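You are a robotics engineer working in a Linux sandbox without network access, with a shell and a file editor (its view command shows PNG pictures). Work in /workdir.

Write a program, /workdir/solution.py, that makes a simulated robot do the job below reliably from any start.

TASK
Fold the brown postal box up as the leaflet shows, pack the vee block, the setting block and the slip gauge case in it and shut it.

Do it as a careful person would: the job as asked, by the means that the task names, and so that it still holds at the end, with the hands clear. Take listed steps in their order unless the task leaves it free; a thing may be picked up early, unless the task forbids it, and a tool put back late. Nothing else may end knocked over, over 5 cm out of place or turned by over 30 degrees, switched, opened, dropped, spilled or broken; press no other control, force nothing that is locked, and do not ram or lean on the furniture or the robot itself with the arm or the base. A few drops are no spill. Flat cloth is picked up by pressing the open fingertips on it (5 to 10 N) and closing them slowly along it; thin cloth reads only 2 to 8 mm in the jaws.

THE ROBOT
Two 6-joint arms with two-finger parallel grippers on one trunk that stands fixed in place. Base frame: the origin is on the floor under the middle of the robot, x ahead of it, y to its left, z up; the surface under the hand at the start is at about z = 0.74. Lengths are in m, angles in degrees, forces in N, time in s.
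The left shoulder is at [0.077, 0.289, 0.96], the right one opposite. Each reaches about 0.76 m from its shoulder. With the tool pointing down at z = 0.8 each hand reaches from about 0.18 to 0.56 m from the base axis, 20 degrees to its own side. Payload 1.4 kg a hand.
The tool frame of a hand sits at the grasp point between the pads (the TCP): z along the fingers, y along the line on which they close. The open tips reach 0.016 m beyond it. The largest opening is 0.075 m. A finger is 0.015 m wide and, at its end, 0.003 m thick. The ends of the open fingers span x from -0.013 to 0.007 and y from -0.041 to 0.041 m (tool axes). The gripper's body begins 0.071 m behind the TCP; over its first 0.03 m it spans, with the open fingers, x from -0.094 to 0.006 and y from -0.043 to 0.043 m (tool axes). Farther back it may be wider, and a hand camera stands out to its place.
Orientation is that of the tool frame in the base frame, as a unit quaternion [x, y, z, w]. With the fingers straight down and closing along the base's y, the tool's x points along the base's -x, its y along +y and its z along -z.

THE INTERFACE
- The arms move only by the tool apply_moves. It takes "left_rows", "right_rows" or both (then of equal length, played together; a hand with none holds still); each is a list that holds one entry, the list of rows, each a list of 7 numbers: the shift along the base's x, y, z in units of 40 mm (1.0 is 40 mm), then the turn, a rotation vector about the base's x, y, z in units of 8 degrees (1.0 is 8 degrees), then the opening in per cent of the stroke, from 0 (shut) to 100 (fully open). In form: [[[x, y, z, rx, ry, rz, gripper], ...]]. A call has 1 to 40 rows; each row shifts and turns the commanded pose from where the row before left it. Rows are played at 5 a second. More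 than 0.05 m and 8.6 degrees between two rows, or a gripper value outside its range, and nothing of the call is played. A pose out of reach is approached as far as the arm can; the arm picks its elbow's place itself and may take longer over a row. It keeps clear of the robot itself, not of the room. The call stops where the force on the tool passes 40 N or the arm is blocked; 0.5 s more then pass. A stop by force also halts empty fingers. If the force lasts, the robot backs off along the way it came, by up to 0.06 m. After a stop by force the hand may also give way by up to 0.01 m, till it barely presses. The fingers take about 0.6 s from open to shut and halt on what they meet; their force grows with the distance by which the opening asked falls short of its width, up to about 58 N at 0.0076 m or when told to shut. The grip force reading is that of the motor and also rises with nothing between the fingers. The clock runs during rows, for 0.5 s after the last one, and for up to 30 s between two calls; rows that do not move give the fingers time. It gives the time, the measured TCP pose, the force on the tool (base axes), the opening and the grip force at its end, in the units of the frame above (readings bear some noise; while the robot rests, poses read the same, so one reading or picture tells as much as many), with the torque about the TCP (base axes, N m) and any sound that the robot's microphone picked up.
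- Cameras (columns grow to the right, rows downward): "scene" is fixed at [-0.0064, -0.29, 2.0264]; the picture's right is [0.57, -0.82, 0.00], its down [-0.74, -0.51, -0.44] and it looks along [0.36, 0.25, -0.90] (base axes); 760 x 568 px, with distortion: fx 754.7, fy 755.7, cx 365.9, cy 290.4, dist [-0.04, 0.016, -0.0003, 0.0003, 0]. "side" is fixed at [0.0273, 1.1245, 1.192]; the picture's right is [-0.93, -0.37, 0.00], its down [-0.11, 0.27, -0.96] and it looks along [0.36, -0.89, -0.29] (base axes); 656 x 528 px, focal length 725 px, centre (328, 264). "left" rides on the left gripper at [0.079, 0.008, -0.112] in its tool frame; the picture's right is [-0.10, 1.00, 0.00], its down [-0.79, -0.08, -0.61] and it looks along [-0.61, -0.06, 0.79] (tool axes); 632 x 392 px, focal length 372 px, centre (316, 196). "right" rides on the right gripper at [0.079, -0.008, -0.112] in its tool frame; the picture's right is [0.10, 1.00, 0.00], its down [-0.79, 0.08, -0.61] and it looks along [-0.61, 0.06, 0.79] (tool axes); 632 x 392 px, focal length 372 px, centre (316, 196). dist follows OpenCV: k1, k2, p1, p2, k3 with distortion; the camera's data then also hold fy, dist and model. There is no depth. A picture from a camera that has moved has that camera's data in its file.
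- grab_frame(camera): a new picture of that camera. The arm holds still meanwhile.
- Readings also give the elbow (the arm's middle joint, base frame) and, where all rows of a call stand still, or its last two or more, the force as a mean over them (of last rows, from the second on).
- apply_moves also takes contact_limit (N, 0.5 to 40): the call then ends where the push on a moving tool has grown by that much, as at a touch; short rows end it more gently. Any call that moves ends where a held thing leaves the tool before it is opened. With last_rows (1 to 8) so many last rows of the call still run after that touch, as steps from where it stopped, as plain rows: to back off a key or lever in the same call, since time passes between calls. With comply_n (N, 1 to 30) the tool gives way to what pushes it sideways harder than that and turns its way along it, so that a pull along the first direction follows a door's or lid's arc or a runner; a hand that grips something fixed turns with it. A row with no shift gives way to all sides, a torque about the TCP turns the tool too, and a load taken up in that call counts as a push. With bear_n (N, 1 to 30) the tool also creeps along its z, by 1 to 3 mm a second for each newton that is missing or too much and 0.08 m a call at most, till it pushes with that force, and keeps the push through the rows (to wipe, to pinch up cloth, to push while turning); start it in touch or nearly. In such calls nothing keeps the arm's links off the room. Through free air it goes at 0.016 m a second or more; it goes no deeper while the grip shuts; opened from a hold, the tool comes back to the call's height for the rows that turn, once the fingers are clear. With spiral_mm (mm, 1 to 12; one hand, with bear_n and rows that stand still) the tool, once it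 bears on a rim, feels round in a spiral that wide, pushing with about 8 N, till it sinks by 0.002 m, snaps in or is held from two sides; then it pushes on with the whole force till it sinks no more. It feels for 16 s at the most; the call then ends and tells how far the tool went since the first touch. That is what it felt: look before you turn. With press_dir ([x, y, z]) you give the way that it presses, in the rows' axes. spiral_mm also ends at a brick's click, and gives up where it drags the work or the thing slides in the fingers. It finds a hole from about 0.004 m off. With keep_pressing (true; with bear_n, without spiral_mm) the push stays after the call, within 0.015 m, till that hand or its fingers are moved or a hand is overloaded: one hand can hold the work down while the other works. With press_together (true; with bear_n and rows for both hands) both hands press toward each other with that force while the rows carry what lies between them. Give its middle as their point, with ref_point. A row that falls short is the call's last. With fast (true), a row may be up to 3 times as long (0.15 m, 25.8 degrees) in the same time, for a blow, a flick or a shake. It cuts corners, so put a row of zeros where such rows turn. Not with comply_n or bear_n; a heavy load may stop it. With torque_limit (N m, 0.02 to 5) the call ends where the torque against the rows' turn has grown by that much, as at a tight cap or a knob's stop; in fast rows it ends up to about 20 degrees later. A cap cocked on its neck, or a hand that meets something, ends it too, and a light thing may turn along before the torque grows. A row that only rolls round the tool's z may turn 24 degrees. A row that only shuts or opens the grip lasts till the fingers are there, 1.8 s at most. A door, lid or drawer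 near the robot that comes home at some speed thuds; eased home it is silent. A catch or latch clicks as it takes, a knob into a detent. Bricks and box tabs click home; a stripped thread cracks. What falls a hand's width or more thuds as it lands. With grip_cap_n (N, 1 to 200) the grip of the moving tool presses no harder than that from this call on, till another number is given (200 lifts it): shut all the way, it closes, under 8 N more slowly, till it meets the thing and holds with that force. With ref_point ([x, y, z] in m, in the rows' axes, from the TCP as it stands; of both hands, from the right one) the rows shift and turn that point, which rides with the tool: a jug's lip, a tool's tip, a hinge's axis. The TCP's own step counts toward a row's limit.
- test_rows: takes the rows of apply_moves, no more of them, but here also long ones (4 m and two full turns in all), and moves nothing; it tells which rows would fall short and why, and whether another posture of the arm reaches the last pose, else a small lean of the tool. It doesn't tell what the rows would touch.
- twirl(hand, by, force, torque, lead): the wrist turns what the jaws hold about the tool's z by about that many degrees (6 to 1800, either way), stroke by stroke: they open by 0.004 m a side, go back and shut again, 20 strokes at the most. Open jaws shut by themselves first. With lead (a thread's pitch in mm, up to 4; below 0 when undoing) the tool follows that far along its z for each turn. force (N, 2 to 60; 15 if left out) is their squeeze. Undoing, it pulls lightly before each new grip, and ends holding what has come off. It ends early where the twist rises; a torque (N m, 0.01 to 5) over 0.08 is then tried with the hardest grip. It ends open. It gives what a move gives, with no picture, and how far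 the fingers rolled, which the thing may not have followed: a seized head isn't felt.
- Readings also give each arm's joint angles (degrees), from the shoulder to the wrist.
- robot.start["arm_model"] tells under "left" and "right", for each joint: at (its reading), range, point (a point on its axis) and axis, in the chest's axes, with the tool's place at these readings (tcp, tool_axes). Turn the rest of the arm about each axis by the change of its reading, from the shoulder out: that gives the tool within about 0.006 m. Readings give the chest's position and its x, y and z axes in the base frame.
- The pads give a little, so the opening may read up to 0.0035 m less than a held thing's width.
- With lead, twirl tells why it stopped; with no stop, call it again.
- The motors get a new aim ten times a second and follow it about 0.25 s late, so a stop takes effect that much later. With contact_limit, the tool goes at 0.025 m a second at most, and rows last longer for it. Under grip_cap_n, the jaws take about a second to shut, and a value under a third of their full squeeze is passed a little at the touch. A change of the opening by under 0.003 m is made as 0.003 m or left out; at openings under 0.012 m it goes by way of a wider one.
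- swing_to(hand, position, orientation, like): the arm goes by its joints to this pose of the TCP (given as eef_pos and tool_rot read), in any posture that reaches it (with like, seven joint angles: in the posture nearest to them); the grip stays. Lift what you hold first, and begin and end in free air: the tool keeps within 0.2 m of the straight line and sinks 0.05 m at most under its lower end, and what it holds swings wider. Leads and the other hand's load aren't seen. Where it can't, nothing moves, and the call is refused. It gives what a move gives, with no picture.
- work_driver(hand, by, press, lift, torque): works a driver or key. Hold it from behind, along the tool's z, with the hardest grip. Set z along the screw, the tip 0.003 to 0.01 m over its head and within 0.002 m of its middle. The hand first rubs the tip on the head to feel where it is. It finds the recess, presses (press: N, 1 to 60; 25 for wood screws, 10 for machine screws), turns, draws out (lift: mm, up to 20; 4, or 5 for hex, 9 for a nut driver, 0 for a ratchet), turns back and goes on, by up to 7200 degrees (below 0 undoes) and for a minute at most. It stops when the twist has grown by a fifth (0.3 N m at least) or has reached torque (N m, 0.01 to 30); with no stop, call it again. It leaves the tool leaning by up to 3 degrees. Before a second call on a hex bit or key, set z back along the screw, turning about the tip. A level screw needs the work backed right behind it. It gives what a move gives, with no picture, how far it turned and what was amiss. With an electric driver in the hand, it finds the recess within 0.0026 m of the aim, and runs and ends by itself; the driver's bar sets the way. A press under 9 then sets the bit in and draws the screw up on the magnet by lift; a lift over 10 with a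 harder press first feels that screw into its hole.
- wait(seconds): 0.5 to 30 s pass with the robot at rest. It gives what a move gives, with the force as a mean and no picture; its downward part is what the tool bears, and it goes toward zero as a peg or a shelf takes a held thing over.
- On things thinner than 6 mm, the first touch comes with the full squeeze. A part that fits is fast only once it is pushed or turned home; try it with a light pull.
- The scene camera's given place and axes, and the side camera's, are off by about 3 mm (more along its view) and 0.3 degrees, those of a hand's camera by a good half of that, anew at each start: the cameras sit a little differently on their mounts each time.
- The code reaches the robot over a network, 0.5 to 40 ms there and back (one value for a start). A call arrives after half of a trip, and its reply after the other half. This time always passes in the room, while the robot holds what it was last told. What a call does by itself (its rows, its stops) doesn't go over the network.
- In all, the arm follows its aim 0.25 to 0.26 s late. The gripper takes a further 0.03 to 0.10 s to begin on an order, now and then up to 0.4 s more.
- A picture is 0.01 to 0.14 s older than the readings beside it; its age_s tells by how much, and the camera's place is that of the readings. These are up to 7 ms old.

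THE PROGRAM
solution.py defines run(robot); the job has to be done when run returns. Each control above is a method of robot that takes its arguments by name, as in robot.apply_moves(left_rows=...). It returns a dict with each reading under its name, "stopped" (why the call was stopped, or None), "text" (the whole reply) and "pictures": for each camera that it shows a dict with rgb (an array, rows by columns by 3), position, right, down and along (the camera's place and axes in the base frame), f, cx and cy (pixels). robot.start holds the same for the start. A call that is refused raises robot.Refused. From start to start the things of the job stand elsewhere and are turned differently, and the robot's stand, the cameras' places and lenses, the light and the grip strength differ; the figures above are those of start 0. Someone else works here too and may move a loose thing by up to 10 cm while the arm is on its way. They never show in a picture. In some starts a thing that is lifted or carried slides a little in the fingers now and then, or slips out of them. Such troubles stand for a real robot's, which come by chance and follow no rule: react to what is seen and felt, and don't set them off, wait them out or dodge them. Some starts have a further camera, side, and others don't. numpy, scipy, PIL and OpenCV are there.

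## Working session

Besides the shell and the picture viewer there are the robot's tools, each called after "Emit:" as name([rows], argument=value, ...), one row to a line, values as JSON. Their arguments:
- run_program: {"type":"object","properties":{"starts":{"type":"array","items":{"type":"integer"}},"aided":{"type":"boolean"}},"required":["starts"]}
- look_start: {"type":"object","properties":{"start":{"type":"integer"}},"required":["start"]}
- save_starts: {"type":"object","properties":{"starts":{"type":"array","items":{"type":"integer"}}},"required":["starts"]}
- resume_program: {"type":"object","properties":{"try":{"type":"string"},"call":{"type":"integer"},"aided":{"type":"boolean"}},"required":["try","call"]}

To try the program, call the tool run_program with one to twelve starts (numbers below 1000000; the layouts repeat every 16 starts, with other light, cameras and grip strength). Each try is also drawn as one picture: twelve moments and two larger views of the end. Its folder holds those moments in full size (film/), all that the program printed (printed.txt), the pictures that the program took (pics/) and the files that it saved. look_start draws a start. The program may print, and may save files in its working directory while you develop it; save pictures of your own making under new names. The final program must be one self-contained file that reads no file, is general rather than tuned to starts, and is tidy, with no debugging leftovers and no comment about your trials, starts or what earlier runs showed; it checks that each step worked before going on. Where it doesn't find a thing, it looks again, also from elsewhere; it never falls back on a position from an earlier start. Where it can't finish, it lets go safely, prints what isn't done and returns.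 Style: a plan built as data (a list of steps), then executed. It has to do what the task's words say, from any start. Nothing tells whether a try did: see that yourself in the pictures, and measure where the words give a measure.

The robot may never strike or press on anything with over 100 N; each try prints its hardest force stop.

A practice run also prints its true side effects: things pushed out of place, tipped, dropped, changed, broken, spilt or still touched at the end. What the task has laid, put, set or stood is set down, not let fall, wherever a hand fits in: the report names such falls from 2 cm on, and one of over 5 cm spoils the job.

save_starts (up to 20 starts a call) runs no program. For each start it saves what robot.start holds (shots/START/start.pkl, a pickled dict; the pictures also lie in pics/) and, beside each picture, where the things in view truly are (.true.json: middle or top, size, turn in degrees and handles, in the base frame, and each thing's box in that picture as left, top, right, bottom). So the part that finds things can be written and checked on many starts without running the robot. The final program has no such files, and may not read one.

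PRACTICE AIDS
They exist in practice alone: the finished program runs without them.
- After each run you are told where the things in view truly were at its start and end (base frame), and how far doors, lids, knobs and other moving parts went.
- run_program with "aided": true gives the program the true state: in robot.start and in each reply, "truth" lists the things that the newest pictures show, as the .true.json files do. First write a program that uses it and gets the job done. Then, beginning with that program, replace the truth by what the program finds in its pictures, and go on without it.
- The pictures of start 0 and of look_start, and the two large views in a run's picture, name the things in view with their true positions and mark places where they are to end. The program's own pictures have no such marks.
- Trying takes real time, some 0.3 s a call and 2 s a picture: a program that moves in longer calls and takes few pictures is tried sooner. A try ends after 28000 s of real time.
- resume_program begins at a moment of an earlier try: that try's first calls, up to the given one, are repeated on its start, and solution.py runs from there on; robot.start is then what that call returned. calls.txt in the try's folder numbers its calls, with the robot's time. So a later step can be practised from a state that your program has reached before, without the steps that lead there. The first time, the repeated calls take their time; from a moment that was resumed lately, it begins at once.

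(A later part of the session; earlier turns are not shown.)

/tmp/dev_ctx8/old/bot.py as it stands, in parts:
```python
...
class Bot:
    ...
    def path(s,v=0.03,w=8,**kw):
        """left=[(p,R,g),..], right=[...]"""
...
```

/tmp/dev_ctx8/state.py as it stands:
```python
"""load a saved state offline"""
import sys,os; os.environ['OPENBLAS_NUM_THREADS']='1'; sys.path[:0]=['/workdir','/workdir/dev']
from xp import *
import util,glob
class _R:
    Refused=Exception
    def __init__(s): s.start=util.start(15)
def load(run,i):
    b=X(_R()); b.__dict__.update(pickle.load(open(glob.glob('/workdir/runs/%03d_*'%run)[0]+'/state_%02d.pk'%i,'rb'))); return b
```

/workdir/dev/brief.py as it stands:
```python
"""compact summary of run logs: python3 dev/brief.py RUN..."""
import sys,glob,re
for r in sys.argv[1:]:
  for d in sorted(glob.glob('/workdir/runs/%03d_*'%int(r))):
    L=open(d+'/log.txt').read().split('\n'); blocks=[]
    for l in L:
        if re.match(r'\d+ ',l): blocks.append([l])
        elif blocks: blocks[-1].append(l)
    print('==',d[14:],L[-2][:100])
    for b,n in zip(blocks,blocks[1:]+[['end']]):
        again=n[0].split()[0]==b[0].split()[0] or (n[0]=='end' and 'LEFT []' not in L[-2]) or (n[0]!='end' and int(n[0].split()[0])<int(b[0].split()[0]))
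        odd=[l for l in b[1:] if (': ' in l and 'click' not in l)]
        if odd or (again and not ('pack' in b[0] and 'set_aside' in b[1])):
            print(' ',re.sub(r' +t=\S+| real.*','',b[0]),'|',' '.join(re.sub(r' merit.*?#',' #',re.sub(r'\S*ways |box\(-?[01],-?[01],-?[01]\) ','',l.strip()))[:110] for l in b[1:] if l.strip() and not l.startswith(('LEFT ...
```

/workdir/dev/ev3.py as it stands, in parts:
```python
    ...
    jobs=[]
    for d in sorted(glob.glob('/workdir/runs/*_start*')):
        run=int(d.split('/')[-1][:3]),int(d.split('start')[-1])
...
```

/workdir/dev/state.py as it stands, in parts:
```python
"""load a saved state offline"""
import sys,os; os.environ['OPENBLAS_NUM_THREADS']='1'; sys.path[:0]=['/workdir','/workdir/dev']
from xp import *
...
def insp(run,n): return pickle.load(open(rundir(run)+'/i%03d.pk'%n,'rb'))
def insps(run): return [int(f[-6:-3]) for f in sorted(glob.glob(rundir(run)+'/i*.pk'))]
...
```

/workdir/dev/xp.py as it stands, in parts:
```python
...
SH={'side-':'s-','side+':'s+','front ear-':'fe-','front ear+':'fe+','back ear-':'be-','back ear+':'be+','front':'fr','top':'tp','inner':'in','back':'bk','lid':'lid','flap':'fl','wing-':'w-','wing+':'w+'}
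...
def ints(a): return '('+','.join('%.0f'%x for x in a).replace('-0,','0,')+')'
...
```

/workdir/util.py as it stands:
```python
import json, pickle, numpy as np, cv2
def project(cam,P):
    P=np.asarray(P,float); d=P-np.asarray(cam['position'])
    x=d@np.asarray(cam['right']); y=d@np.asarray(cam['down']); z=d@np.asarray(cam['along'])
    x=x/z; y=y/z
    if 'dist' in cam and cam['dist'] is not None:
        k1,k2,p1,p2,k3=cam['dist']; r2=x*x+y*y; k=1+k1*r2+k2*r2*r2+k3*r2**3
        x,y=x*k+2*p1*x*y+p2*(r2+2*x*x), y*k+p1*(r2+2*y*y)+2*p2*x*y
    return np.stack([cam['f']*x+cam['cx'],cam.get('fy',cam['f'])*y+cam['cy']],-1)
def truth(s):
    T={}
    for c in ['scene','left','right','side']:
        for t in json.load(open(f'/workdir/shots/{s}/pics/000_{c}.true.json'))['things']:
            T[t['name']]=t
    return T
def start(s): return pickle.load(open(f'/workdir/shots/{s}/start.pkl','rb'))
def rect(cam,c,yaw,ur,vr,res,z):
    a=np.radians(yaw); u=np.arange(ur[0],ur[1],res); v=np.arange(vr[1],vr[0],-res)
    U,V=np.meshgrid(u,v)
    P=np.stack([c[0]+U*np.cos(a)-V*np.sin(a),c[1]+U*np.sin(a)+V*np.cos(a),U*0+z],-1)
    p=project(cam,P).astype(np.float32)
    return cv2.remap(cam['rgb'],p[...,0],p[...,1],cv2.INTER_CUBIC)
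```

Emit:
run_program(starts=[26,27,29,21,34,24,28,23], aided=true)

```text
start 26: the program ran to its end; ended at 1390 s after 573 calls; force stops 0; side effects: none; picture: runs/160_start26/film.png
truly, at the start (base frame, m): brown postal box middle [0.454, 0.24, 0.741], turned -18.0 degrees; vee block middle [0.722, 0.026, 0.752], turned 140.0 degrees; brown postal box inside top [0.455, 0.242, 0.743], turned -18.0 degrees; setting block middle [0.466, -0.09, 0.75], turned 66.0 degrees; slip gauge case middle [0.558, 0.012, 0.751], turned 5.0 degrees; brown postal box left front ear middle [0.33, 0.184, 0.741], turned to 0.0 degrees (shut 90.0, open 0.0); brown postal box left side middle [0.358, 0.271, 0.741], turned to 0.0 degrees (shut 90.0, open 0.0); brown postal box front wall middle [0.426, 0.154, 0.741], turned to -0.0 degrees (shut 90.0, open 0.0); brown postal box wall top middle [0.419, 0.132, 0.741], turned to 0.0 degrees (shut 90.0, open 0.0); brown postal box inner wall middle [0.412, 0.112, 0.741], turned to 0.0 degrees (shut 90.0, open 0.0); brown postal box left back ear middle [0.387, 0.357, 0.741], turned to 0.0 degrees (shut 90.0, open 0.0); brown postal box back wall middle [0.482, 0.326, 0.741], turned to -0.0 degrees (shut 90.0, open 0.0); brown postal box right front ear middle [0.521, 0.122, 0.741], turned to 0.0 degrees (shut 90.0, open 0.0); brown postal box right side middle [0.55, 0.209, 0.741], turned to 0.0 degrees (shut 90.0, open 0.0); brown postal box left lid wing middle [0.423, 0.438, 0.741], turned to 0.0 degrees (shut 90.0, open 0.0); brown postal box right back ear middle [0.577, 0.295, 0.741], turned to 0.0 degrees (shut 90.0, open 0.0)
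truly, at the end (base frame, m): brown postal box middle [0.39, 0.069, 0.741], turned -10.0 degrees; vee block middle [0.421, 0.048, 0.755], turned 80.0 degrees; brown postal box inside top [0.391, 0.071, 0.743], turned -10.0 degrees; setting block middle [0.359, 0.074, 0.753], turned -19.0 degrees; slip gauge case middle [0.403, 0.106, 0.754], turned -23.0 degrees; brown postal box left back ear middle [0.344, 0.147, 0.76], turned to 89.4 degrees (shut 90.0, open 0.0); brown postal box back wall middle [0.403, 0.141, 0.761], turned to 86.9 degrees (shut 90.0, open 0.0); brown postal box left lid wing middle [0.315, 0.088, 0.762], turned to 90.0 degrees (shut 90.0, open 0.0); brown postal box right back ear middle [0.46, 0.127, 0.76], turned to 89.3 degrees (shut 90.0, open 0.0); brown postal box left side middle [0.311, 0.083, 0.761], turned to 91.8 degrees (shut 90.0, open 0.0); brown postal box wall top middle [0.379, 0.002, 0.779], turned to 89.5 degrees (shut 90.0, open 0.0); brown postal box lid middle [0.391, 0.076, 0.776], turned to 95.9 degrees (shut 90.0, open 0.0); brown postal box front wall middle [0.378, -0.001, 0.761], turned to 89.2 degrees (shut 90.0, open 0.0); brown postal box left front ear middle [0.322, 0.012, 0.76], turned to 89.5 degrees (shut 90.0, open 0.0); brown postal box inner wall middle [0.379, 0.006, 0.761], turned to 89.5 degrees (shut 90.0, open 0.0); brown postal box lid flap middle [0.38, 0.01, 0.758], turned to 83.4 degrees (shut 90.0, open 0.0)
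truly, parts that move: brown postal box left front ear turns from 90 (shut) to 0 (open) degrees: 0 at the start, -36.5 to 91.3 on the way, 89.5 at the end; brown postal box left side turns from 90 (shut) to 0 (open) degrees: 0 at the start, -0.7 to 149.8 on the way, 91.8 at the end; brown postal box front wall turns from 90 (shut) to 0 (open) degrees: -0 at the start, -0.1 to 90.7 on the way, 89.2 at the end; brown postal box wall top turns from 90 (shut) to 0 (open) degrees: 0 at the start, 0 to 97.7 on the way, 89.5 at the end; brown postal box inner wall turns from 90 (shut) to 0 (open) degrees: 0 at the start, 0 to 112.5 on the way, 89.5 at the end; brown postal box left back ear turns from 90 (shut) to 0 (open) degrees: 0 at the start, -33.6 to 90.1 on the way, 89.4 at the end; brown postal box back wall turns from 90 (shut) to 0 (open) degrees: -0 at the start, -0.2 to 90.7 on the way, 86.9 at the end; brown postal box right front ear turns from 90 (shut) to 0 (open) degrees: 0 at the start, -34.1 to 91.3 on the way, 89.5 at the end
left: []

start 27: the program ran to its end; ended at 1159 s after 484 calls; force stops 0; side effects: none; picture: runs/160_start27/film.png
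truly, at the start (base frame, m): brown postal box middle [0.358, 0.062, 0.741], turned -75.0 degrees; vee block middle [0.449, -0.068, 0.752], turned 95.0 degrees; brown postal box inside top [0.36, 0.063, 0.743], turned -75.0 degrees; setting block middle [0.509, -0.147, 0.75], turned 166.0 degrees; slip gauge case middle [0.603, -0.093, 0.751], turned 35.0 degrees; brown postal box left side middle [0.332, 0.159, 0.741], turned to 0.0 degrees (shut 90.0, open 0.0); brown postal box left front ear middle [0.244, 0.135, 0.741], turned to 0.0 degrees (shut 90.0, open 0.0); brown postal box front wall middle [0.271, 0.038, 0.741], turned to -0.0 degrees (shut 90.0, open 0.0); brown postal box wall top middle [0.249, 0.033, 0.741], turned to 0.0 degrees (shut 90.0, open 0.0); brown postal box left back ear middle [0.419, 0.182, 0.741], turned to 0.0 degrees (shut 90.0, open 0.0); brown postal box inner wall middle [0.228, 0.027, 0.741], turned to 0.0 degrees (shut 90.0, open 0.0); brown postal box back wall middle [0.446, 0.086, 0.741], turned to -0.0 degrees (shut 90.0, open 0.0); brown postal box right front ear middle [0.296, -0.059, 0.741], turned to 0.0 degrees (shut 90.0, open 0.0); brown postal box right side middle [0.385, -0.035, 0.741], turned to 0.0 degrees (shut 90.0, open 0.0); brown postal box left lid wing middle [0.507, 0.197, 0.741], turned to 0.0 degrees (shut 90.0, open 0.0); brown postal box right back ear middle [0.471, -0.011, 0.741], turned to 0.0 degrees (shut 90.0, open 0.0)
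truly, at the end (base frame, m): brown postal box middle [0.397, 0.069, 0.741], turned -14.0 degrees; vee block middle [0.427, 0.032, 0.755], turned 77.0 degrees; brown postal box inside top [0.397, 0.07, 0.743], turned -14.0 degrees; setting block middle [0.361, 0.046, 0.753], turned 166.0 degrees; slip gauge case middle [0.406, 0.1, 0.754], turned -12.0 degrees; brown postal box left back ear middle [0.355, 0.149, 0.759], turned to 89.4 degrees (shut 90.0, open 0.0); brown postal box back wall middle [0.414, 0.139, 0.761], turned to 86.9 degrees (shut 90.0, open 0.0); brown postal box left lid wing middle [0.323, 0.092, 0.762], turned to 90.5 degrees (shut 90.0, open 0.0); brown postal box left side middle [0.318, 0.088, 0.761], turned to 91.9 degrees (shut 90.0, open 0.0); brown postal box wall top middle [0.381, 0.002, 0.779], turned to 90.2 degrees (shut 90.0, open 0.0); brown postal box right back ear middle [0.471, 0.121, 0.76], turned to 89.3 degrees (shut 90.0, open 0.0); brown postal box lid middle [0.398, 0.075, 0.776], turned to 95.9 degrees (shut 90.0, open 0.0); brown postal box front wall middle [0.38, -0.001, 0.761], turned to 89.2 degrees (shut 90.0, open 0.0); brown postal box left front ear middle [0.325, 0.016, 0.759], turned to 89.5 degrees (shut 90.0, open 0.0); brown postal box inner wall middle [0.381, 0.006, 0.761], turned to 88.8 degrees (shut 90.0, open 0.0); brown postal box lid flap middle [0.382, 0.01, 0.758], turned to 83.4 degrees (shut 90.0, open 0.0)
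truly, parts that move: brown postal box left side turns from 90 (shut) to 0 (open) degrees: 0 at the start, 0 to 149.8 on the way, 91.9 at the end; brown postal box left front ear turns from 90 (shut) to 0 (open) degrees: 0 at the start, -39.9 to 90 on the way, 89.5 at the end; brown postal box front wall turns from 90 (shut) to 0 (open) degrees: -0 at the start, -0 to 90.8 on the way, 89.2 at the end; brown postal box wall top turns from 90 (shut) to 0 (open) degrees: 0 at the start, 0 to 97.8 on the way, 90.2 at the end; brown postal box left back ear turns from 90 (shut) to 0 (open) degrees: 0 at the start, -41.4 to 89.4 on the way, 89.4 at the end; brown postal box inner wall turns from 90 (shut) to 0 (open) degrees: 0 at the start, 0 to 112.4 on the way, 88.8 at the end; brown postal box back wall turns from 90 (shut) to 0 (open) degrees: -0 at the start, -0.2 to 90.7 on the way, 86.9 at the end; brown postal box right front ear turns from 90 (shut) to 0 (open) degrees: 0 at the start, -35.9 to 90 on the way, 89.5 at the end
left: []

start 29: the program ran to its end; ended at 1409 s after 574 calls; force stops 0; side effects: none; picture: runs/160_start29/film.png
truly, at the start (base frame, m): brown postal box middle [0.387, 0.067, 0.741], turned -58.0 degrees; vee block middle [0.435, -0.087, 0.752], turned -70.0 degrees; brown postal box inside top [0.389, 0.067, 0.743], turned -58.0 degrees; setting block middle [0.521, -0.191, 0.75], turned 27.0 degrees; slip gauge case middle [0.309, -0.175, 0.751], turned -102.0 degrees; brown postal box right front ear middle [0.363, -0.067, 0.741], turned to 0.0 degrees (shut 90.0, open 0.0); brown postal box left side middle [0.334, 0.152, 0.741], turned to 0.0 degrees (shut 90.0, open 0.0); brown postal box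 left front ear middle [0.257, 0.103, 0.741], turned to 0.0 degrees (shut 90.0, open 0.0); brown postal box right side middle [0.441, -0.019, 0.741], turned to 0.0 degrees (shut 90.0, open 0.0); brown postal box inner wall middle [0.273, -0.005, 0.741], turned to 0.0 degrees (shut 90.0, open 0.0); brown postal box front wall middle [0.31, 0.019, 0.741], turned to -0.0 degrees (shut 90.0, open 0.0); brown postal box wall top middle [0.291, 0.007, 0.741], turned to 0.0 degrees (shut 90.0, open 0.0); brown postal box left back ear middle [0.411, 0.199, 0.741], turned to 0.0 degrees (shut 90.0, open 0.0); brown postal box back wall middle [0.465, 0.114, 0.741], turned to -0.0 degrees (shut 90.0, open 0.0); brown postal box right back ear middle [0.517, 0.029, 0.741], turned to 0.0 degrees (shut 90.0, open 0.0); brown postal box left lid wing middle [0.491, 0.238, 0.741], turned to 0.0 degrees (shut 90.0, open 0.0)
truly, at the end (base frame, m): brown postal box middle [0.392, 0.075, 0.741], turned -16.0 degrees; vee block middle [0.424, 0.046, 0.755], turned -112.0 degrees; brown postal box inside top [0.392, 0.076, 0.743], turned -16.0 degrees; setting block middle [0.354, 0.056, 0.753], turned -17.0 degrees; slip gauge case middle [0.394, 0.117, 0.754], turned -18.0 degrees; brown postal box left back ear middle [0.353, 0.157, 0.76], turned to 89.4 degrees (shut 90.0, open 0.0); brown postal box back wall middle [0.411, 0.145, 0.761], turned to 86.9 degrees (shut 90.0, open 0.0); brown postal box left lid wing middle [0.319, 0.101, 0.762], turned to 88.7 degrees (shut 90.0, open 0.0); brown postal box left side middle [0.314, 0.097, 0.761], turned to 91.8 degrees (shut 90.0, open 0.0); brown postal box wall top middle [0.373, 0.009, 0.779], turned to 90.2 degrees (shut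 90.0, open 0.0); brown postal box lid middle [0.393, 0.081, 0.776], turned to 95.9 degrees (shut 90.0, open 0.0); brown postal box right back ear middle [0.467, 0.124, 0.759], turned to 89.4 degrees (shut 90.0, open 0.0); brown postal box front wall middle [0.372, 0.006, 0.761], turned to 89.2 degrees (shut 90.0, open 0.0); brown postal box inner wall middle [0.374, 0.012, 0.761], turned to 88.8 degrees (shut 90.0, open 0.0); brown postal box left front ear middle [0.318, 0.024, 0.76], turned to 89.5 degrees (shut 90.0, open 0.0); brown postal box right front ear middle [0.428, -0.007, 0.759], turned to 89.5 degrees (shut 90.0, open 0.0)
truly, parts that move: brown postal box right front ear turns from 90 (shut) to 0 (open) degrees: 0 at the start, -27.2 to 93.2 on the way, 89.5 at the end; brown postal box left side turns from 90 (shut) to 0 (open) degrees: 0 at the start, 0 to 148.8 on the way, 91.8 at the end; brown postal box left front ear turns from 90 (shut) to 0 (open) degrees: 0 at the start, -33.9 to 93.2 on the way, 89.5 at the end; brown postal box right side turns from 90 (shut) to 0 (open) degrees: 0 at the start, 0 to 148 on the way, 92 at the end; brown postal box inner wall turns from 90 (shut) to 0 (open) degrees: 0 at the start, 0 to 113.5 on the way, 88.8 at the end; brown postal box front wall turns from 90 (shut) to 0 (open) degrees: -0 at the start, -0.1 to 90.8 on the way, 89.2 at the end; brown postal box wall top turns from 90 (shut) to 0 (open) degrees: 0 at the start, 0 to 98 on the way, 90.2 at the end; brown postal box left back ear turns from 90 (shut) to 0 (open) degrees: 0 at the start, -29.6 to 90.1 on the way, 89.4 at the end
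left: []

start 21: the program ran to its end; ended at 1317 s after 574 calls; force stops 1, the hardest at 40 N; side effects: none; picture: runs/160_start21/film.png
truly, at the start (base frame, m): brown postal box middle [0.327, 0.159, 0.741], turned 156.0 degrees; vee block middle [0.552, 0.074, 0.752], turned 115.0 degrees; brown postal box inside top [0.326, 0.157, 0.743], turned 156.0 degrees; setting block middle [0.387, -0.158, 0.75], turned -143.0 degrees; slip gauge case middle [0.68, 0.029, 0.751], turned -40.0 degrees; brown postal box left lid wing middle [0.338, -0.041, 0.741], turned to 0.0 degrees (shut 90.0, open 0.0); brown postal box lid flap middle [0.223, -0.076, 0.741], turned to 0.0 degrees (shut 90.0, open 0.0); brown postal box lid middle [0.255, -0.002, 0.741], turned to -0.0 degrees (shut 90.0, open 0.0); brown postal box left back ear middle [0.382, 0.036, 0.741], turned to 0.0 degrees (shut 90.0, open 0.0); brown postal box back wall middle [0.29, 0.076, 0.741], turned to -0.0 degrees (shut 90.0, open 0.0); brown postal box right side middle [0.235, 0.2, 0.741], turned to 0.0 degrees (shut 90.0, open 0.0); brown postal box front wall middle [0.364, 0.242, 0.741], turned to -0.0 degrees (shut 90.0, open 0.0); brown postal box right front ear middle [0.272, 0.284, 0.741], turned to 0.0 degrees (shut 90.0, open 0.0); brown postal box wall top middle [0.373, 0.262, 0.741], turned to -0.0 degrees (shut 90.0, open 0.0); brown postal box left side middle [0.419, 0.118, 0.741], turned to 0.0 degrees (shut 90.0, open 0.0); brown postal box inner wall middle [0.382, 0.283, 0.741], turned to 0.0 degrees (shut 90.0, open 0.0)
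truly, at the end (base frame, m): brown postal box middle [0.409, 0.063, 0.741], turned -19.0 degrees; vee block middle [0.435, 0.026, 0.755], turned 71.0 degrees; brown postal box inside top [0.41, 0.065, 0.743], turned -19.0 degrees; setting block middle [0.372, 0.05, 0.753], turned 161.0 degrees; slip gauge case middle [0.415, 0.106, 0.754], turned -19.0 degrees; box leaflet middle [0.566, 0.438, 0.873], turned -69.0 degrees; brown postal box left back ear middle [0.375, 0.147, 0.759], turned to 89.4 degrees (shut 90.0, open 0.0); brown postal box back wall middle [0.432, 0.132, 0.761], turned to 86.9 degrees (shut 90.0, open 0.0); brown postal box left lid wing middle [0.338, 0.093, 0.762], turned to 90.3 degrees (shut 90.0, open 0.0); brown postal box left side middle [0.332, 0.089, 0.761], turned to 92.0 degrees (shut 90.0, open 0.0); brown postal box wall top middle [0.387, -0.002, 0.779], turned to 90.6 degrees (shut 90.0, open 0.0); brown postal box front wall middle [0.386, -0.005, 0.761], turned to 89.2 degrees (shut 90.0, open 0.0); brown postal box inner wall middle [0.388, 0.002, 0.761], turned to 88.4 degrees (shut 90.0, open 0.0); brown postal box left front ear middle [0.333, 0.017, 0.759], turned to 89.5 degrees (shut 90.0, open 0.0); brown postal box right front ear middle [0.442, -0.02, 0.759], turned to 89.5 degrees (shut 90.0, open 0.0); brown postal box lid middle [0.411, 0.07, 0.776], turned to 95.9 degrees (shut 90.0, open 0.0)
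truly, parts that move: brown postal box left lid wing turns from 90 (shut) to 0 (open) degrees: 0 at the start, 0 to 132.6 on the way, 90.3 at the end; brown postal box lid flap turns from 90 (shut) to 0 (open) degrees: 0 at the start, -1.5 to 83.7 on the way, 83.4 at the end; brown postal box lid turns from 90 (shut) to 0 (open) degrees: -0 at the start, -0.3 to 95.9 on the way, 95.9 at the end; brown postal box left back ear turns from 90 (shut) to 0 (open) degrees: 0 at the start, -40.4 to 90.1 on the way, 89.4 at the end; brown postal box back wall turns from 90 (shut) to 0 (open) degrees: -0 at the start, -0.3 to 90.7 on the way, 86.9 at the end; brown postal box right side turns from 90 (shut) to 0 (open) degrees: 0 at the start, 0 to 147 on the way, 91.9 at the end; brown postal box front wall turns from 90 (shut) to 0 (open) degrees: -0 at the start, -0 to 90.9 on the way, 89.2 at the end; brown postal box right front ear turns from 90 (shut) to 0 (open) degrees: 0 at the start, -23.7 to 93.6 on the way, 89.5 at the end
left: []

start 34: the program ran to its end; ended at 1194 s after 500 calls; force stops 1, the hardest at 40 N; side effects: none; picture: runs/160_start34/film.png
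truly, at the start (base frame, m): brown postal box middle [0.536, 0.079, 0.741], turned 134.0 degrees; vee block middle [0.641, -0.194, 0.752], turned 4.0 degrees; brown postal box inside top [0.535, 0.078, 0.743], turned 134.0 degrees; setting block middle [0.576, -0.113, 0.75], turned 121.0 degrees; slip gauge case middle [0.718, -0.002, 0.751], turned 96.0 degrees; brown postal box lid flap middle [0.352, -0.101, 0.741], turned to -0.0 degrees (shut 90.0, open 0.0); brown postal box right back ear middle [0.402, 0.088, 0.741], turned to 0.0 degrees (shut 90.0, open 0.0); brown postal box right lid wing middle [0.345, 0.019, 0.741], turned to 0.0 degrees (shut 90.0, open 0.0); brown postal box lid middle [0.41, -0.044, 0.741], turned to -0.0 degrees (shut 90.0, open 0.0); brown postal box right side middle [0.466, 0.151, 0.741], turned to 0.0 degrees (shut 90.0, open 0.0); brown postal box left lid wing middle [0.472, -0.111, 0.741], turned to 0.0 degrees (shut 90.0, open 0.0); brown postal box back wall middle [0.471, 0.016, 0.741], turned to -0.0 degrees (shut 90.0, open 0.0); brown postal box right front ear middle [0.532, 0.215, 0.741], turned to -0.0 degrees (shut 90.0, open 0.0); brown postal box left back ear middle [0.542, -0.056, 0.741], turned to 0.0 degrees (shut 90.0, open 0.0); brown postal box front wall middle [0.601, 0.142, 0.741], turned to -0.0 degrees (shut 90.0, open 0.0); brown postal box wall top middle [0.617, 0.158, 0.741], turned to -0.0 degrees (shut 90.0, open 0.0)
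truly, at the end (base frame, m): brown postal box middle [0.397, 0.157, 0.741], turned -11.0 degrees; vee block middle [0.427, 0.125, 0.755], turned -11.0 degrees; brown postal box inside top [0.397, 0.158, 0.743], turned -11.0 degrees; setting block middle [0.362, 0.148, 0.753], turned 167.0 degrees; slip gauge case middle [0.394, 0.201, 0.754], turned 167.0 degrees; brown postal box left back ear middle [0.353, 0.235, 0.759], turned to 89.4 degrees (shut 90.0, open 0.0); brown postal box back wall middle [0.412, 0.228, 0.761], turned to 86.9 degrees (shut 90.0, open 0.0); brown postal box left lid wing middle [0.323, 0.177, 0.762], turned to 90.1 degrees (shut 90.0, open 0.0); brown postal box left side middle [0.318, 0.173, 0.761], turned to 92.0 degrees (shut 90.0, open 0.0); brown postal box lid middle [0.399, 0.164, 0.776], turned to 95.9 degrees (shut 90.0, open 0.0); brown postal box right back ear middle [0.469, 0.212, 0.76], turned to 89.3 degrees (shut 90.0, open 0.0); brown postal box left front ear middle [0.327, 0.101, 0.759], turned to 89.5 degrees (shut 90.0, open 0.0); brown postal box wall top middle [0.384, 0.089, 0.779], turned to 92.4 degrees (shut 90.0, open 0.0); brown postal box right side middle [0.477, 0.141, 0.761], turned to 90.4 degrees (shut 90.0, open 0.0); brown postal box lid flap middle [0.385, 0.098, 0.758], turned to 83.4 degrees (shut 90.0, open 0.0); brown postal box inner wall middle [0.384, 0.093, 0.76], turned to 86.5 degrees (shut 90.0, open 0.0)
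truly, parts that move: brown postal box lid flap turns from 90 (shut) to 0 (open) degrees: -0 at the start, -1.5 to 88.4 on the way, 83.4 at the end; brown postal box right back ear turns from 90 (shut) to 0 (open) degrees: 0 at the start, -70.3 to 89.3 on the way, 89.3 at the end; brown postal box right lid wing turns from 90 (shut) to 0 (open) degrees: 0 at the start, 0 to 145.5 on the way, 93.1 at the end; brown postal box lid turns from 90 (shut) to 0 (open) degrees: -0 at the start, -0.3 to 95.9 on the way, 95.9 at the end; brown postal box right side turns from 90 (shut) to 0 (open) degrees: 0 at the start, 0 to 158 on the way, 90.4 at the end; brown postal box left lid wing turns from 90 (shut) to 0 (open) degrees: 0 at the start, -0.1 to 134.9 on the way, 90.1 at the end; brown postal box back wall turns from 90 (shut) to 0 (open) degrees: -0 at the start, -0.1 to 90.7 on the way, 86.9 at the end; brown postal box right front ear turns from 90 (shut) to 0 (open) degrees: -0 at the start, -70.3 to 93.1 on the way, 89.5 at the end
left: []

start 24: the program ran to its end; ended at 1214 s after 524 calls; force stops 0; side effects: none; picture: runs/160_start24/film.png
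truly, at the start (base frame, m): brown postal box middle [0.4, 0.185, 0.741], turned 11.0 degrees; vee block middle [0.441, -0.069, 0.752], turned -178.0 degrees; brown postal box inside top [0.4, 0.187, 0.743], turned 11.0 degrees; setting block middle [0.628, 0.002, 0.75], turned -154.0 degrees; slip gauge case middle [0.62, 0.161, 0.751], turned 163.0 degrees; brown postal box left back ear middle [0.285, 0.255, 0.741], turned to 0.0 degrees (shut 90.0, open 0.0); brown postal box back wall middle [0.383, 0.274, 0.741], turned to -0.0 degrees (shut 90.0, open 0.0); brown postal box left side middle [0.301, 0.166, 0.741], turned to 0.0 degrees (shut 90.0, open 0.0); brown postal box left lid wing middle [0.277, 0.344, 0.741], turned to 0.0 degrees (shut 90.0, open 0.0); brown postal box lid middle [0.367, 0.358, 0.741], turned to 0.0 degrees (shut 90.0, open 0.0); brown postal box left front ear middle [0.318, 0.076, 0.741], turned to 0.0 degrees (shut 90.0, open 0.0); brown postal box right back ear middle [0.482, 0.292, 0.741], turned to 0.0 degrees (shut 90.0, open 0.0); brown postal box front wall middle [0.417, 0.096, 0.741], turned to -0.0 degrees (shut 90.0, open 0.0); brown postal box lid flap middle [0.352, 0.438, 0.741], turned to 0.0 degrees (shut 90.0, open 0.0); brown postal box right lid wing middle [0.456, 0.378, 0.741], turned to 0.0 degrees (shut 90.0, open 0.0); brown postal box right side middle [0.499, 0.204, 0.741], turned to 0.0 degrees (shut 90.0, open 0.0)
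truly, at the end (base frame, m): brown postal box middle [0.397, 0.092, 0.741], turned -12.0 degrees; vee block middle [0.43, 0.057, 0.755], turned 78.0 degrees; brown postal box inside top [0.397, 0.093, 0.743], turned -12.0 degrees; setting block middle [0.362, 0.071, 0.753], turned 167.0 degrees; slip gauge case middle [0.397, 0.135, 0.754], turned 168.0 degrees; brown postal box left back ear middle [0.353, 0.171, 0.759], turned to 89.4 degrees (shut 90.0, open 0.0); box leaflet middle [0.582, 0.471, 0.873], turned -46.0 degrees; brown postal box back wall middle [0.412, 0.163, 0.761], turned to 86.9 degrees (shut 90.0, open 0.0); brown postal box left lid wing middle [0.323, 0.113, 0.762], turned to 92.0 degrees (shut 90.0, open 0.0); brown postal box left side middle [0.318, 0.108, 0.761], turned to 92.0 degrees (shut 90.0, open 0.0); brown postal box right back ear middle [0.47, 0.146, 0.76], turned to 89.3 degrees (shut 90.0, open 0.0); brown postal box lid middle [0.398, 0.098, 0.776], turned to 95.9 degrees (shut 90.0, open 0.0); brown postal box wall top middle [0.383, 0.024, 0.779], turned to 90.9 degrees (shut 90.0, open 0.0); brown postal box front wall middle [0.382, 0.021, 0.761], turned to 89.2 degrees (shut 90.0, open 0.0); brown postal box left front ear middle [0.327, 0.037, 0.759], turned to 89.5 degrees (shut 90.0, open 0.0); brown postal box inner wall middle [0.383, 0.028, 0.761], turned to 88.0 degrees (shut 90.0, open 0.0)
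truly, parts that move: brown postal box left back ear turns from 90 (shut) to 0 (open) degrees: 0 at the start, -31.6 to 90 on the way, 89.4 at the end; brown postal box back wall turns from 90 (shut) to 0 (open) degrees: -0 at the start, -0.2 to 90.7 on the way, 86.9 at the end; brown postal box left side turns from 90 (shut) to 0 (open) degrees: 0 at the start, -0.8 to 149.4 on the way, 92 at the end; brown postal box left lid wing turns from 90 (shut) to 0 (open) degrees: 0 at the start, -0.1 to 139.1 on the way, 92 at the end; brown postal box lid turns from 90 (shut) to 0 (open) degrees: 0 at the start, -0.9 to 95.9 on the way, 95.9 at the end; brown postal box left front ear turns from 90 (shut) to 0 (open) degrees: 0 at the start, -34.4 to 89.9 on the way, 89.5 at the end; brown postal box right back ear turns from 90 (shut) to 0 (open) degrees: 0 at the start, -39.6 to 89.3 on the way, 89.3 at the end; brown postal box front wall turns from 90 (shut) to 0 (open) degrees: -0 at the start, -0.2 to 90.7 on the way, 89.2 at the end
left: []

start 28: the program ran to its end; ended at 1158 s after 486 calls; force stops 0; side effects: none; picture: runs/160_start28/film.png
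truly, at the start (base frame, m): brown postal box middle [0.358, 0.067, 0.741], turned -76.0 degrees; vee block middle [0.475, -0.22, 0.752], turned 118.0 degrees; brown postal box inside top [0.36, 0.067, 0.743], turned -76.0 degrees; setting block middle [0.633, -0.103, 0.75], turned 36.0 degrees; slip gauge case middle [0.507, -0.126, 0.751], turned 161.0 degrees; brown postal box left side middle [0.333, 0.164, 0.741], turned to 0.0 degrees (shut 90.0, open 0.0); brown postal box left front ear middle [0.245, 0.141, 0.741], turned to 0.0 degrees (shut 90.0, open 0.0); brown postal box right front ear middle [0.295, -0.053, 0.741], turned to 0.0 degrees (shut 90.0, open 0.0); brown postal box front wall middle [0.27, 0.044, 0.741], turned to -0.0 degrees (shut 90.0, open 0.0); brown postal box wall top middle [0.249, 0.039, 0.741], turned to -0.0 degrees (shut 90.0, open 0.0); brown postal box inner wall middle [0.227, 0.033, 0.741], turned to 0.0 degrees (shut 90.0, open 0.0); brown postal box left back ear middle [0.421, 0.186, 0.741], turned to 0.0 degrees (shut 90.0, open 0.0); brown postal box right side middle [0.383, -0.031, 0.741], turned to 0.0 degrees (shut 90.0, open 0.0); brown postal box back wall middle [0.446, 0.089, 0.741], turned to -0.0 degrees (shut 90.0, open 0.0); brown postal box right back ear middle [0.471, -0.008, 0.741], turned to 0.0 degrees (shut 90.0, open 0.0); brown postal box left lid wing middle [0.509, 0.199, 0.741], turned to 0.0 degrees (shut 90.0, open 0.0)
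truly, at the end (base frame, m): brown postal box middle [0.397, 0.071, 0.741], turned -12.0 degrees; vee block middle [0.43, 0.035, 0.755], turned 78.0 degrees; brown postal box inside top [0.398, 0.072, 0.743], turned -12.0 degrees; setting block middle [0.365, 0.057, 0.753], turned -12.0 degrees; slip gauge case middle [0.408, 0.109, 0.754], turned 170.0 degrees; brown postal box left back ear middle [0.353, 0.15, 0.759], turned to 89.4 degrees (shut 90.0, open 0.0); brown postal box back wall middle [0.412, 0.142, 0.761], turned to 86.9 degrees (shut 90.0, open 0.0); brown postal box left lid wing middle [0.323, 0.092, 0.762], turned to 88.8 degrees (shut 90.0, open 0.0); brown postal box left side middle [0.318, 0.087, 0.761], turned to 92.0 degrees (shut 90.0, open 0.0); brown postal box right back ear middle [0.469, 0.126, 0.76], turned to 89.3 degrees (shut 90.0, open 0.0); brown postal box wall top middle [0.383, 0.004, 0.779], turned to 89.5 degrees (shut 90.0, open 0.0); brown postal box lid middle [0.399, 0.078, 0.776], turned to 95.9 degrees (shut 90.0, open 0.0); brown postal box front wall middle [0.383, 0.0, 0.761], turned to 89.2 degrees (shut 90.0, open 0.0); brown postal box left front ear middle [0.327, 0.015, 0.759], turned to 89.5 degrees (shut 90.0, open 0.0); brown postal box inner wall middle [0.384, 0.007, 0.761], turned to 89.4 degrees (shut 90.0, open 0.0); brown postal box lid flap middle [0.385, 0.012, 0.758], turned to 83.4 degrees (shut 90.0, open 0.0)
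truly, parts that move: brown postal box left side turns from 90 (shut) to 0 (open) degrees: 0 at the start, 0 to 143.9 on the way, 92 at the end; brown postal box left front ear turns from 90 (shut) to 0 (open) degrees: 0 at the start, -34.7 to 91.9 on the way, 89.5 at the end; brown postal box right front ear turns from 90 (shut) to 0 (open) degrees: 0 at the start, -39.6 to 90.4 on the way, 89.5 at the end; brown postal box front wall turns from 90 (shut) to 0 (open) degrees: -0 at the start, -0 to 90.7 on the way, 89.2 at the end; brown postal box wall top turns from 90 (shut) to 0 (open) degrees: -0 at the start, -0 to 98 on the way, 89.5 at the end; brown postal box inner wall turns from 90 (shut) to 0 (open) degrees: 0 at the start, 0 to 111.4 on the way, 89.4 at the end; brown postal box left back ear turns from 90 (shut) to 0 (open) degrees: 0 at the start, -22.6 to 89.4 on the way, 89.4 at the end; brown postal box right side turns from 90 (shut) to 0 (open) degrees: 0 at the start, 0 to 149.3 on the way, 91.5 at the end
left: []

start 23: the program ran to its end; ended at 1158 s after 484 calls; force stops 0; side effects: none; picture: runs/160_start23/film.png
truly, at the start (base frame, m): brown postal box middle [0.376, 0.185, 0.741], turned -56.0 degrees; vee block middle [0.565, -0.147, 0.752], turned -65.0 degrees; brown postal box inside top [0.377, 0.186, 0.743], turned -56.0 degrees; setting block middle [0.505, -0.09, 0.75], turned 25.0 degrees; slip gauge case middle [0.554, 0.016, 0.751], turned 26.0 degrees; brown postal box left back ear middle [0.394, 0.318, 0.741], turned to 0.0 degrees (shut 90.0, open 0.0); brown postal box left side middle [0.319, 0.268, 0.741], turned to 0.0 degrees (shut 90.0, open 0.0); brown postal box back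 wall middle [0.451, 0.236, 0.741], turned to -0.0 degrees (shut 90.0, open 0.0); brown postal box left lid wing middle [0.472, 0.361, 0.741], turned to 0.0 degrees (shut 90.0, open 0.0); brown postal box left front ear middle [0.243, 0.216, 0.741], turned to 0.0 degrees (shut 90.0, open 0.0); brown postal box lid middle [0.521, 0.284, 0.741], turned to 0.0 degrees (shut 90.0, open 0.0); brown postal box front wall middle [0.301, 0.134, 0.741], turned to -0.0 degrees (shut 90.0, open 0.0); brown postal box wall top middle [0.282, 0.121, 0.741], turned to 0.0 degrees (shut 90.0, open 0.0); brown postal box right back ear middle [0.507, 0.153, 0.741], turned to 0.0 degrees (shut 90.0, open 0.0); brown postal box right side middle [0.432, 0.102, 0.741], turned to 0.0 degrees (shut 90.0, open 0.0); brown postal box inner wall middle [0.264, 0.109, 0.741], turned to 0.0 degrees (shut 90.0, open 0.0)
truly, at the end (base frame, m): brown postal box middle [0.397, 0.113, 0.741], turned 3.0 degrees; vee block middle [0.437, 0.087, 0.755], turned -87.0 degrees; brown postal box inside top [0.397, 0.114, 0.743], turned 3.0 degrees; setting block middle [0.366, 0.082, 0.753], turned 3.0 degrees; slip gauge case middle [0.398, 0.149, 0.754], turned 4.0 degrees; brown postal box left back ear middle [0.335, 0.178, 0.76], turned to 89.3 degrees (shut 90.0, open 0.0); brown postal box back wall middle [0.394, 0.185, 0.761], turned to 86.9 degrees (shut 90.0, open 0.0); brown postal box right back ear middle [0.453, 0.184, 0.76], turned to 89.3 degrees (shut 90.0, open 0.0); brown postal box lid middle [0.397, 0.12, 0.776], turned to 95.9 degrees (shut 90.0, open 0.0); brown postal box left lid wing middle [0.32, 0.114, 0.762], turned to 89.6 degrees (shut 90.0, open 0.0); brown postal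 box left side middle [0.316, 0.109, 0.761], turned to 91.4 degrees (shut 90.0, open 0.0); brown postal box right lid wing middle [0.473, 0.122, 0.762], turned to 94.8 degrees (shut 90.0, open 0.0); brown postal box right side middle [0.478, 0.117, 0.761], turned to 90.5 degrees (shut 90.0, open 0.0); brown postal box wall top middle [0.4, 0.044, 0.779], turned to 92.6 degrees (shut 90.0, open 0.0); brown postal box left front ear middle [0.343, 0.042, 0.76], turned to 89.5 degrees (shut 90.0, open 0.0); brown postal box lid flap middle [0.4, 0.053, 0.758], turned to 83.4 degrees (shut 90.0, open 0.0)
truly, parts that move: brown postal box left back ear turns from 90 (shut) to 0 (open) degrees: 0 at the start, -28.9 to 90.1 on the way, 89.3 at the end; brown postal box left side turns from 90 (shut) to 0 (open) degrees: 0 at the start, 0 to 148.7 on the way, 91.4 at the end; brown postal box back wall turns from 90 (shut) to 0 (open) degrees: -0 at the start, -0.1 to 90.7 on the way, 86.9 at the end; brown postal box left lid wing turns from 90 (shut) to 0 (open) degrees: 0 at the start, -1.3 to 131.5 on the way, 89.6 at the end; brown postal box left front ear turns from 90 (shut) to 0 (open) degrees: 0 at the start, -34.6 to 91.5 on the way, 89.5 at the end; brown postal box lid turns from 90 (shut) to 0 (open) degrees: 0 at the start, -0.8 to 95.9 on the way, 95.9 at the end; brown postal box front wall turns from 90 (shut) to 0 (open) degrees: -0 at the start, -0 to 90.7 on the way, 89.2 at the end; brown postal box wall top turns from 90 (shut) to 0 (open) degrees: 0 at the start, 0 to 97.6 on the way, 92.6 at the end
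left: []
```

```bash
cd /workdir; mkdir -p dev/old/run160 && cp dev/{core,model,vision,shape,finding,motion,moves,job,xp}.py dev/old/run160/; sed -i 's/ merit\.\*?#/ room.*?#/' dev/brief.py; python3 dev/brief.py 160 | grep -v "click, click => " | sed -E 's/peak [0-9]+//g; s/(shifts|move_box)\.//g; s/sight v[0-9]+ corr//g; s/ +/ /g' | cut -c1-330
```

```text
== 160_start21 LEFT [] t=1317 real=3095
 10 turn the back ear+ in call=178 | by_grip right setting block #18 (401,71,55) (391,-160,37) -> (504,-279,-178) => i70 by_grip left #14 (401,71,55) => i75 box(2,4,1) left #8 (381,95,9) => i79 be+=82 | err be+-6
 10 turn the back ear+ in call=220 | left #9 (380,96,10) turn the back ear+ in: the box has been moved => i83 box(2,3,0) | err be+-5
 10 turn the back ear+ in call=231 | left #8 (382,99,10) STOP r rows 8 (-27,-32,51) -> (-31,-35,3) cmd (-45,-45,-26) F0 (-4,-4,1) F (0,0,1) q (56,58,69,55,91,-91) g0 turn the back ear+ in: stopped in row 7 (right hand): limit at 40 N => i86 
 18 roll the inner wall over call=323 | right #6 (410,66,24) => i119 box(2,-1,1) fe+=90 fr=89 tp=79 in=100 | err tp+11 in-9
 33 shut the lid call=535 | left #9 (404,55,-13) shut the lid: the box has been moved => i190 
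 33 shut the lid call=542 | left #9 (404,56,-13) shut the lid: the box has been moved => i194 
 33 shut the lid call=549 | left #3 (404,56,-13) => i198 box(5,4,-5) bk=43 lid=41 fl=61 | err fl-6
 33 shut the lid call=558 | left #9 (410,59,-18) shut the lid: the box has been moved => i202 
== 160_start23 LEFT [] t=1158 real=2810
 25 turn the wing- in call=331 | left #71 (409,60,29) TEXT left hand out of reach, approached as far as the arm can: row 5 (row 5: the arm would meet the robot's bo STOP l rows 16 (-81,194,111) -> (-74,189,72) cmd (-81,191,112) F0 (1,-3,2) F (-3,-1,3) q (49,-6,149,25,98,-61 turn the wing- in: the left hand fell short => i118 box
== 160_start24 LEFT [] t=1214 real=2963
 1 lift the back ear- call=25 | left #26 (400,187,11) => i16 | err be-+6
 33 shut the lid call=508 | left #10 (400,92,-11) shut the lid: the box has been moved => i174 
== 160_start26 LEFT [] t=1390 real=3364
 1 lift the back ear- call=25 | by_touch left #0 (454,241,-18) => i17 box(-1,9,-4) left #18 (402,199,-22) => i21 | err be-+6
 33 shut the lid call=518 | left #9 (397,124,2) => i184 box(-2,11,-5) bk=41 lid=40 fl=50 
 33 shut the lid call=536 | left #9 (395,138,-3) => i192 box(20,-92,28) be+=88 bk=44 lid=48 | err fl+5
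 33 shut the lid call=545 | by_grip right #86 (411,45,26) => i197 box(-8,-3,4) left #6 (391,69,-10) => i201 bk=85 lid=82 fl=85 | err fl-11
== 160_start27 LEFT [] t=1159 real=2887
 18 roll the inner wall over call=258 | right #0 (410,112,24) => i97 box(3,1,1) fr=89 tp=80 in=99 | err tp+10 in-9
== 160_start28 LEFT [] t=1158 real=2966
== 160_start29 LEFT [] t=1409 real=3350
 1 lift the back ear- call=25 | by_touch left #0 (389,66,-58) => i17 box(-5,0,-2) left #18 (357,74,-60) => i21 box(-3,0,2) be-=43 
 7 fold the side+ over call=126 | left #5 (359,75,-57) => i49 box(-12,1,0) s+=66 | err s+-5
 11 turn the front ear- in call=210 | by_grip left #14 (401,73,-23) => i81 box(2,-6,-1) right #8 (404,65,23) => i85 fe-=83 | err fe--7
 12 turn the front ear+ in call=243 | left #5 (406,66,24) turn the front ear+ in: the box has been moved => i93 
 33 shut the lid call=489 | left #9 (400,73,-12) => i172 box(2,4,-3) be+=89 bk=85 lid=82 fl=85 
 33 shut the lid call=498 | left #9 (402,76,-16) => i176 box(2,5,-4) be+=86 bk=39 lid=50 fl=50 | err bk-7 lid+7
 33 shut the lid call=528 | by_grip left #97 (410,66,10) => i193 box(-3,-5,3) | err bk-25 lid+20 fl+19 left #6 (396,66,-11) shut the lid: the box has been moved => i200 | err bk-6 lid+6
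 33 shut the lid call=547 | left #9 (396,67,-11) => i204 box(14,-45,19) bk=47 lid=52 fl=53 | err fl+8
== 160_start34 LEFT [] t=1194 real=2929
 8 crease the side+ call=135 | left #4 (394,118,130) STOP l rows 82 (69,19,11) -> (39,19,8) cmd (51,12,-17) F0 (0,-1,-3) F (-5,-1,3) q (28,47,91,57,99,66) g28 crease the side+: stopped in row 18 (left hand): limit at 40 N => i54 box(-32,2,-4) s+=90 fe+=-16 be+=-35 
 18 roll the inner wall over call=262 | right #6 (410,72,24) => i101 fr=89 tp=79 in=100 | err tp+11 in-9
 25 turn the wing- in call=335 | left #89 (413,70,25) => i124 box(23,-6,9) fl=-2 w-=57 
 32 pack the slip gauge case call=450 | by_touch right slip gauge case #5 (400,132,16) (602,-17,97) -> (492,-71,96) => i163 | err w-+18
```

```bash
cd /workdir && cat > dev/shuts.py <<'E'
import sys; sys.path.insert(0,'/workdir/dev')
from state import *
for d in sorted(glob.glob('/workdir/runs/*_start*')):
    run=int(d.split('/')[-1][:3]),int(d.split('start')[-1])
    if run[0] not in eval(sys.argv[1]): continue
    prev=None
    for n in insps(run):
        I=insp(run,n); g=lambda x,k:deg(x[3+list(map(SH.get,CREASES)).index(k)])
        if 'shut' in I['step'] and prev is not None and (np.abs(I['true']-prev['true'])[3:].max()>.05):
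            p=prev['true']; kind='shut' if g(I['after'],'lid')>90 else 'mend'
            print('%d_%d'%run,n,kind,ints([*p[:2]*1000,deg(p[2])]),*['%s%.0f'%(k,g(p,k)) for k in ('bk','lid','fl','w-','w+','be-','be+','s-','s+')],'| est',*['%.0f'%g(I['before'],k) for k in ('bk','lid','fl','w-','w+')],'=>',*['%s%.0f'%(k,g(I['true'],k)) for k in ('bk','lid','fl')],ints([*(I['true']-p)[:2]*1000,deg(I['true']-p)[2]]))
        prev=I
E
python3 dev/shuts.py "(143,148,159,160)"
```

```text
143_17 185 shut (398,66,-14) bk32 lid1 fl67 w-95 w+88 be-85 be+84 s-90 s+90 | est 29 4 72 91 92 => bk87 lid96 fl83 (0,1,0)
143_19 177 shut (436,74,-13) bk33 lid0 fl67 w-95 w+89 be-85 be+84 s-90 s+90 | est 31 2 73 99 91 => bk87 lid96 fl84 (0,1,0)
143_23 171 shut (437,70,-13) bk34 lid0 fl58 w-92 w+96 be-85 be+84 s-90 s+90 | est 30 4 56 112 98 => bk87 lid96 fl83 (1,2,0)
143_24 190 shut (399,91,-13) bk33 lid1 fl58 w-93 w+95 be-83 be+84 s-89 s+90 | est 29 5 55 101 96 => bk87 lid96 fl84 (0,1,-1)
148_22 163 shut (394,87,-13) bk34 lid0 fl58 w-93 w+95 be-84 be+83 s-89 s+89 | est 33 0 57 88 98 => bk87 lid95 fl84 (1,2,-1)
148_25 168 shut (394,123,2) bk29 lid-0 fl59 w-95 w+95 be-84 be+83 s-90 s+90 | est 30 -1 57 116 95 => bk87 lid96 fl83 (0,0,0)
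148_26 236 mend (497,84,-213) bk6 lid0 fl59 w-94 w+92 be-83 be+66 s-90 s+89 | est 22 -0 65 -37 91 => bk6 lid0 fl59 (-50,171,376)
148_26 243 shut (447,255,163) bk6 lid0 fl59 w-94 w+88 be-83 be+66 s-90 s+89 | est 10 -0 99 -36 91 => bk18 lid42 fl59 (-44,-168,-364)
148_27 171 shut (397,70,-14) bk34 lid2 fl50 w-88 w+96 be-84 be+84 s-90 s+90 | est 30 6 49 111 98 => bk41 lid41 fl44 (1,1,0)
148_27 179 shut (398,73,-15) bk7 lid15 fl73 w-87 w+95 be-83 be+84 s-90 s+90 | est 3 19 70 107 98 => bk40 lid30 fl73 (-7,-95,16)
148_27 197 shut (398,67,-11) bk12 lid16 fl73 w-87 w+93 be-83 be+84 s-90 s+90 | est 14 14 72 104 96 => bk44 lid31 fl73 (4,-88,21)
148_27 218 shut (397,75,-12) bk39 lid31 fl73 w-87 w+94 be-85 be+84 s-90 s+89 | est 40 29 75 104 99 => bk37 lid48 fl74 (0,13,-2)
148_27 222 shut (397,88,-14) bk37 lid48 fl74 w-87 w+94 be-85 be+84 s-90 s+89 | est 38 47 73 102 99 => bk86 lid88 fl89 (0,2,-0)
148_27 226 shut (397,90,-14) bk86 lid88 fl89 w-87 w+93 be-89 be+89 s-90 s+89 | est 85 89 83 102 99 => bk51 lid53 fl73 (0,0,0)
148_27 230 shut (397,90,-14) bk51 lid53 fl73 w-87 w+93 be-86 be+86 s-90 s+89 | est 44 61 64 102 99 => bk86 lid88 fl89 (0,0,0)
148_27 234 shut (397,90,-14) bk86 lid88 fl89 w-87 w+93 be-89 be+89 s-90 s+89 | est 86 88 82 102 99 => bk52 lid53 fl73 (0,0,-0)
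148_30 162 shut (397,72,-12) bk33 lid0 fl58 w-95 w+95 be-84 be+84 s-90 s+90 | est 32 2 56 101 94 => bk87 lid96 fl83 (1,1,-1)
148_31 164 shut (457,70,-14) bk34 lid1 fl60 w-92 w+94 be-86 be+83 s-91 s+89 | est 31 3 58 105 94 => bk88 lid95 fl84 (1,1,0)
148_32 172 shut (392,69,-12) bk33 lid-0 fl59 w-94 w+95 be-84 be+83 s-90 s+89 | est 30 3 59 110 95 => bk88 lid95 fl84 (0,2,-1)
159_18 185 shut (439,67,-13) bk33 lid0 fl58 w-94 w+95 be-87 be+85 s-92 s+90 | est 32 1 56 110 97 => bk87 lid96 fl83 (0,1,-0)
159_20 226 shut (404,128,2) bk32 lid3 fl62 w-93 w+95 be-87 be+84 s-92 s+90 | est 34 -0 62 118 95 => bk85 lid82 fl85 (-4,17,-3)
159_20 230 shut (400,145,-1) bk85 lid82 fl85 w-93 w+94 be-89 be+89 s-92 s+90 | est 85 83 83 110 95 => bk87 lid96 fl84 (0,3,-1)
159_33 166 shut (400,70,-13) bk34 lid0 fl58 w-95 w+94 be-87 be+85 s-92 s+91 | est 32 1 60 98 94 => bk87 lid96 fl83 (1,2,0)
159_35 171 shut (439,71,-13) bk33 lid0 fl63 w-94 w+94 be-87 be+84 s-92 s+90 | est 33 0 61 111 100 => bk87 lid96 fl84 (1,1,-0)
160_21 198 shut (402,56,-13) bk33 lid0 fl58 w-92 w+94 be-87 be+87 s-92 s+92 | est 33 0 58 97 93 => bk43 lid41 fl61 (6,5,-5)
160_21 206 shut (408,61,-18) bk43 lid41 fl61 w-92 w+94 be-88 be+88 s-92 s+92 | est 40 45 60 97 93 => bk87 lid96 fl83 (1,2,-1)
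160_23 165 shut (397,110,3) bk29 lid0 fl59 w-91 w+96 be-86 be+84 s-91 s+91 | est 30 -0 57 89 97 => bk87 lid96 fl83 (0,3,0)
160_24 178 shut (397,90,-11) bk36 lid1 fl63 w-93 w+93 be-87 be+85 s-92 s+90 | est 35 2 60 102 95 => bk87 lid96 fl83 (0,2,-1)
160_26 184 shut (396,122,2) bk31 lid1 fl58 w-92 w+94 be-87 be+85 s-92 s+91 | est 32 -0 56 92 92 => bk41 lid40 fl50 (-2,12,-5)
160_26 192 shut (394,137,-3) bk25 lid35 fl49 w-91 w+94 be-86 be+84 s-92 s+91 | est 32 26 68 92 93 => bk44 lid48 fl50 (15,-93,29)
160_26 201 shut (390,68,-9) bk44 lid48 fl50 w-91 w+94 be-88 be+87 s-92 s+91 | est 43 48 53 91 94 => bk85 lid82 fl85 (0,1,-1)
160_26 205 shut (390,69,-10) bk85 lid82 fl85 w-91 w+93 be-89 be+89 s-92 s+91 | est 85 82 74 90 94 => bk87 lid96 fl83 (0,0,-0)
160_27 167 shut (396,67,-13) bk36 lid1 fl63 w-92 w+94 be-87 be+85 s-92 s+90 | est 35 2 61 112 97 => bk87 lid96 fl83 (1,2,-1)
160_28 166 shut (397,71,-12) bk33 lid0 fl63 w-89 w+94 be-87 be+86 s-92 s+92 | est 33 0 62 105 97 => bk87 lid96 fl83 (0,0,0)
160_29 172 shut (398,75,-12) bk34 lid1 fl58 w-90 w+95 be-87 be+85 s-92 s+91 | est 33 2 56 97 93 => bk85 lid82 fl85 (3,4,-3)
160_29 176 shut (401,79,-15) bk85 lid82 fl85 w-90 w+94 be-89 be+89 s-92 s+91 | est 82 86 83 97 92 => bk39 lid50 fl50 (4,4,-4)
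160_29 204 shut (395,70,-11) bk25 lid38 fl60 w-90 w+94 be-86 be+85 s-92 s+91 | est 19 43 59 95 94 => bk47 lid52 fl53 (4,-47,19)
160_29 213 shut (394,66,-11) bk47 lid52 fl53 w-89 w+91 be-88 be+88 s-92 s+92 | est 46 52 56 95 93 => bk87 lid96 fl83 (-2,9,-5)
160_34 178 shut (396,153,-11) bk33 lid0 fl58 w-92 w+95 be-87 be+85 s-92 s+90 | est 34 -0 57 111 97 => bk87 lid96 fl83 (1,4,-0)
```

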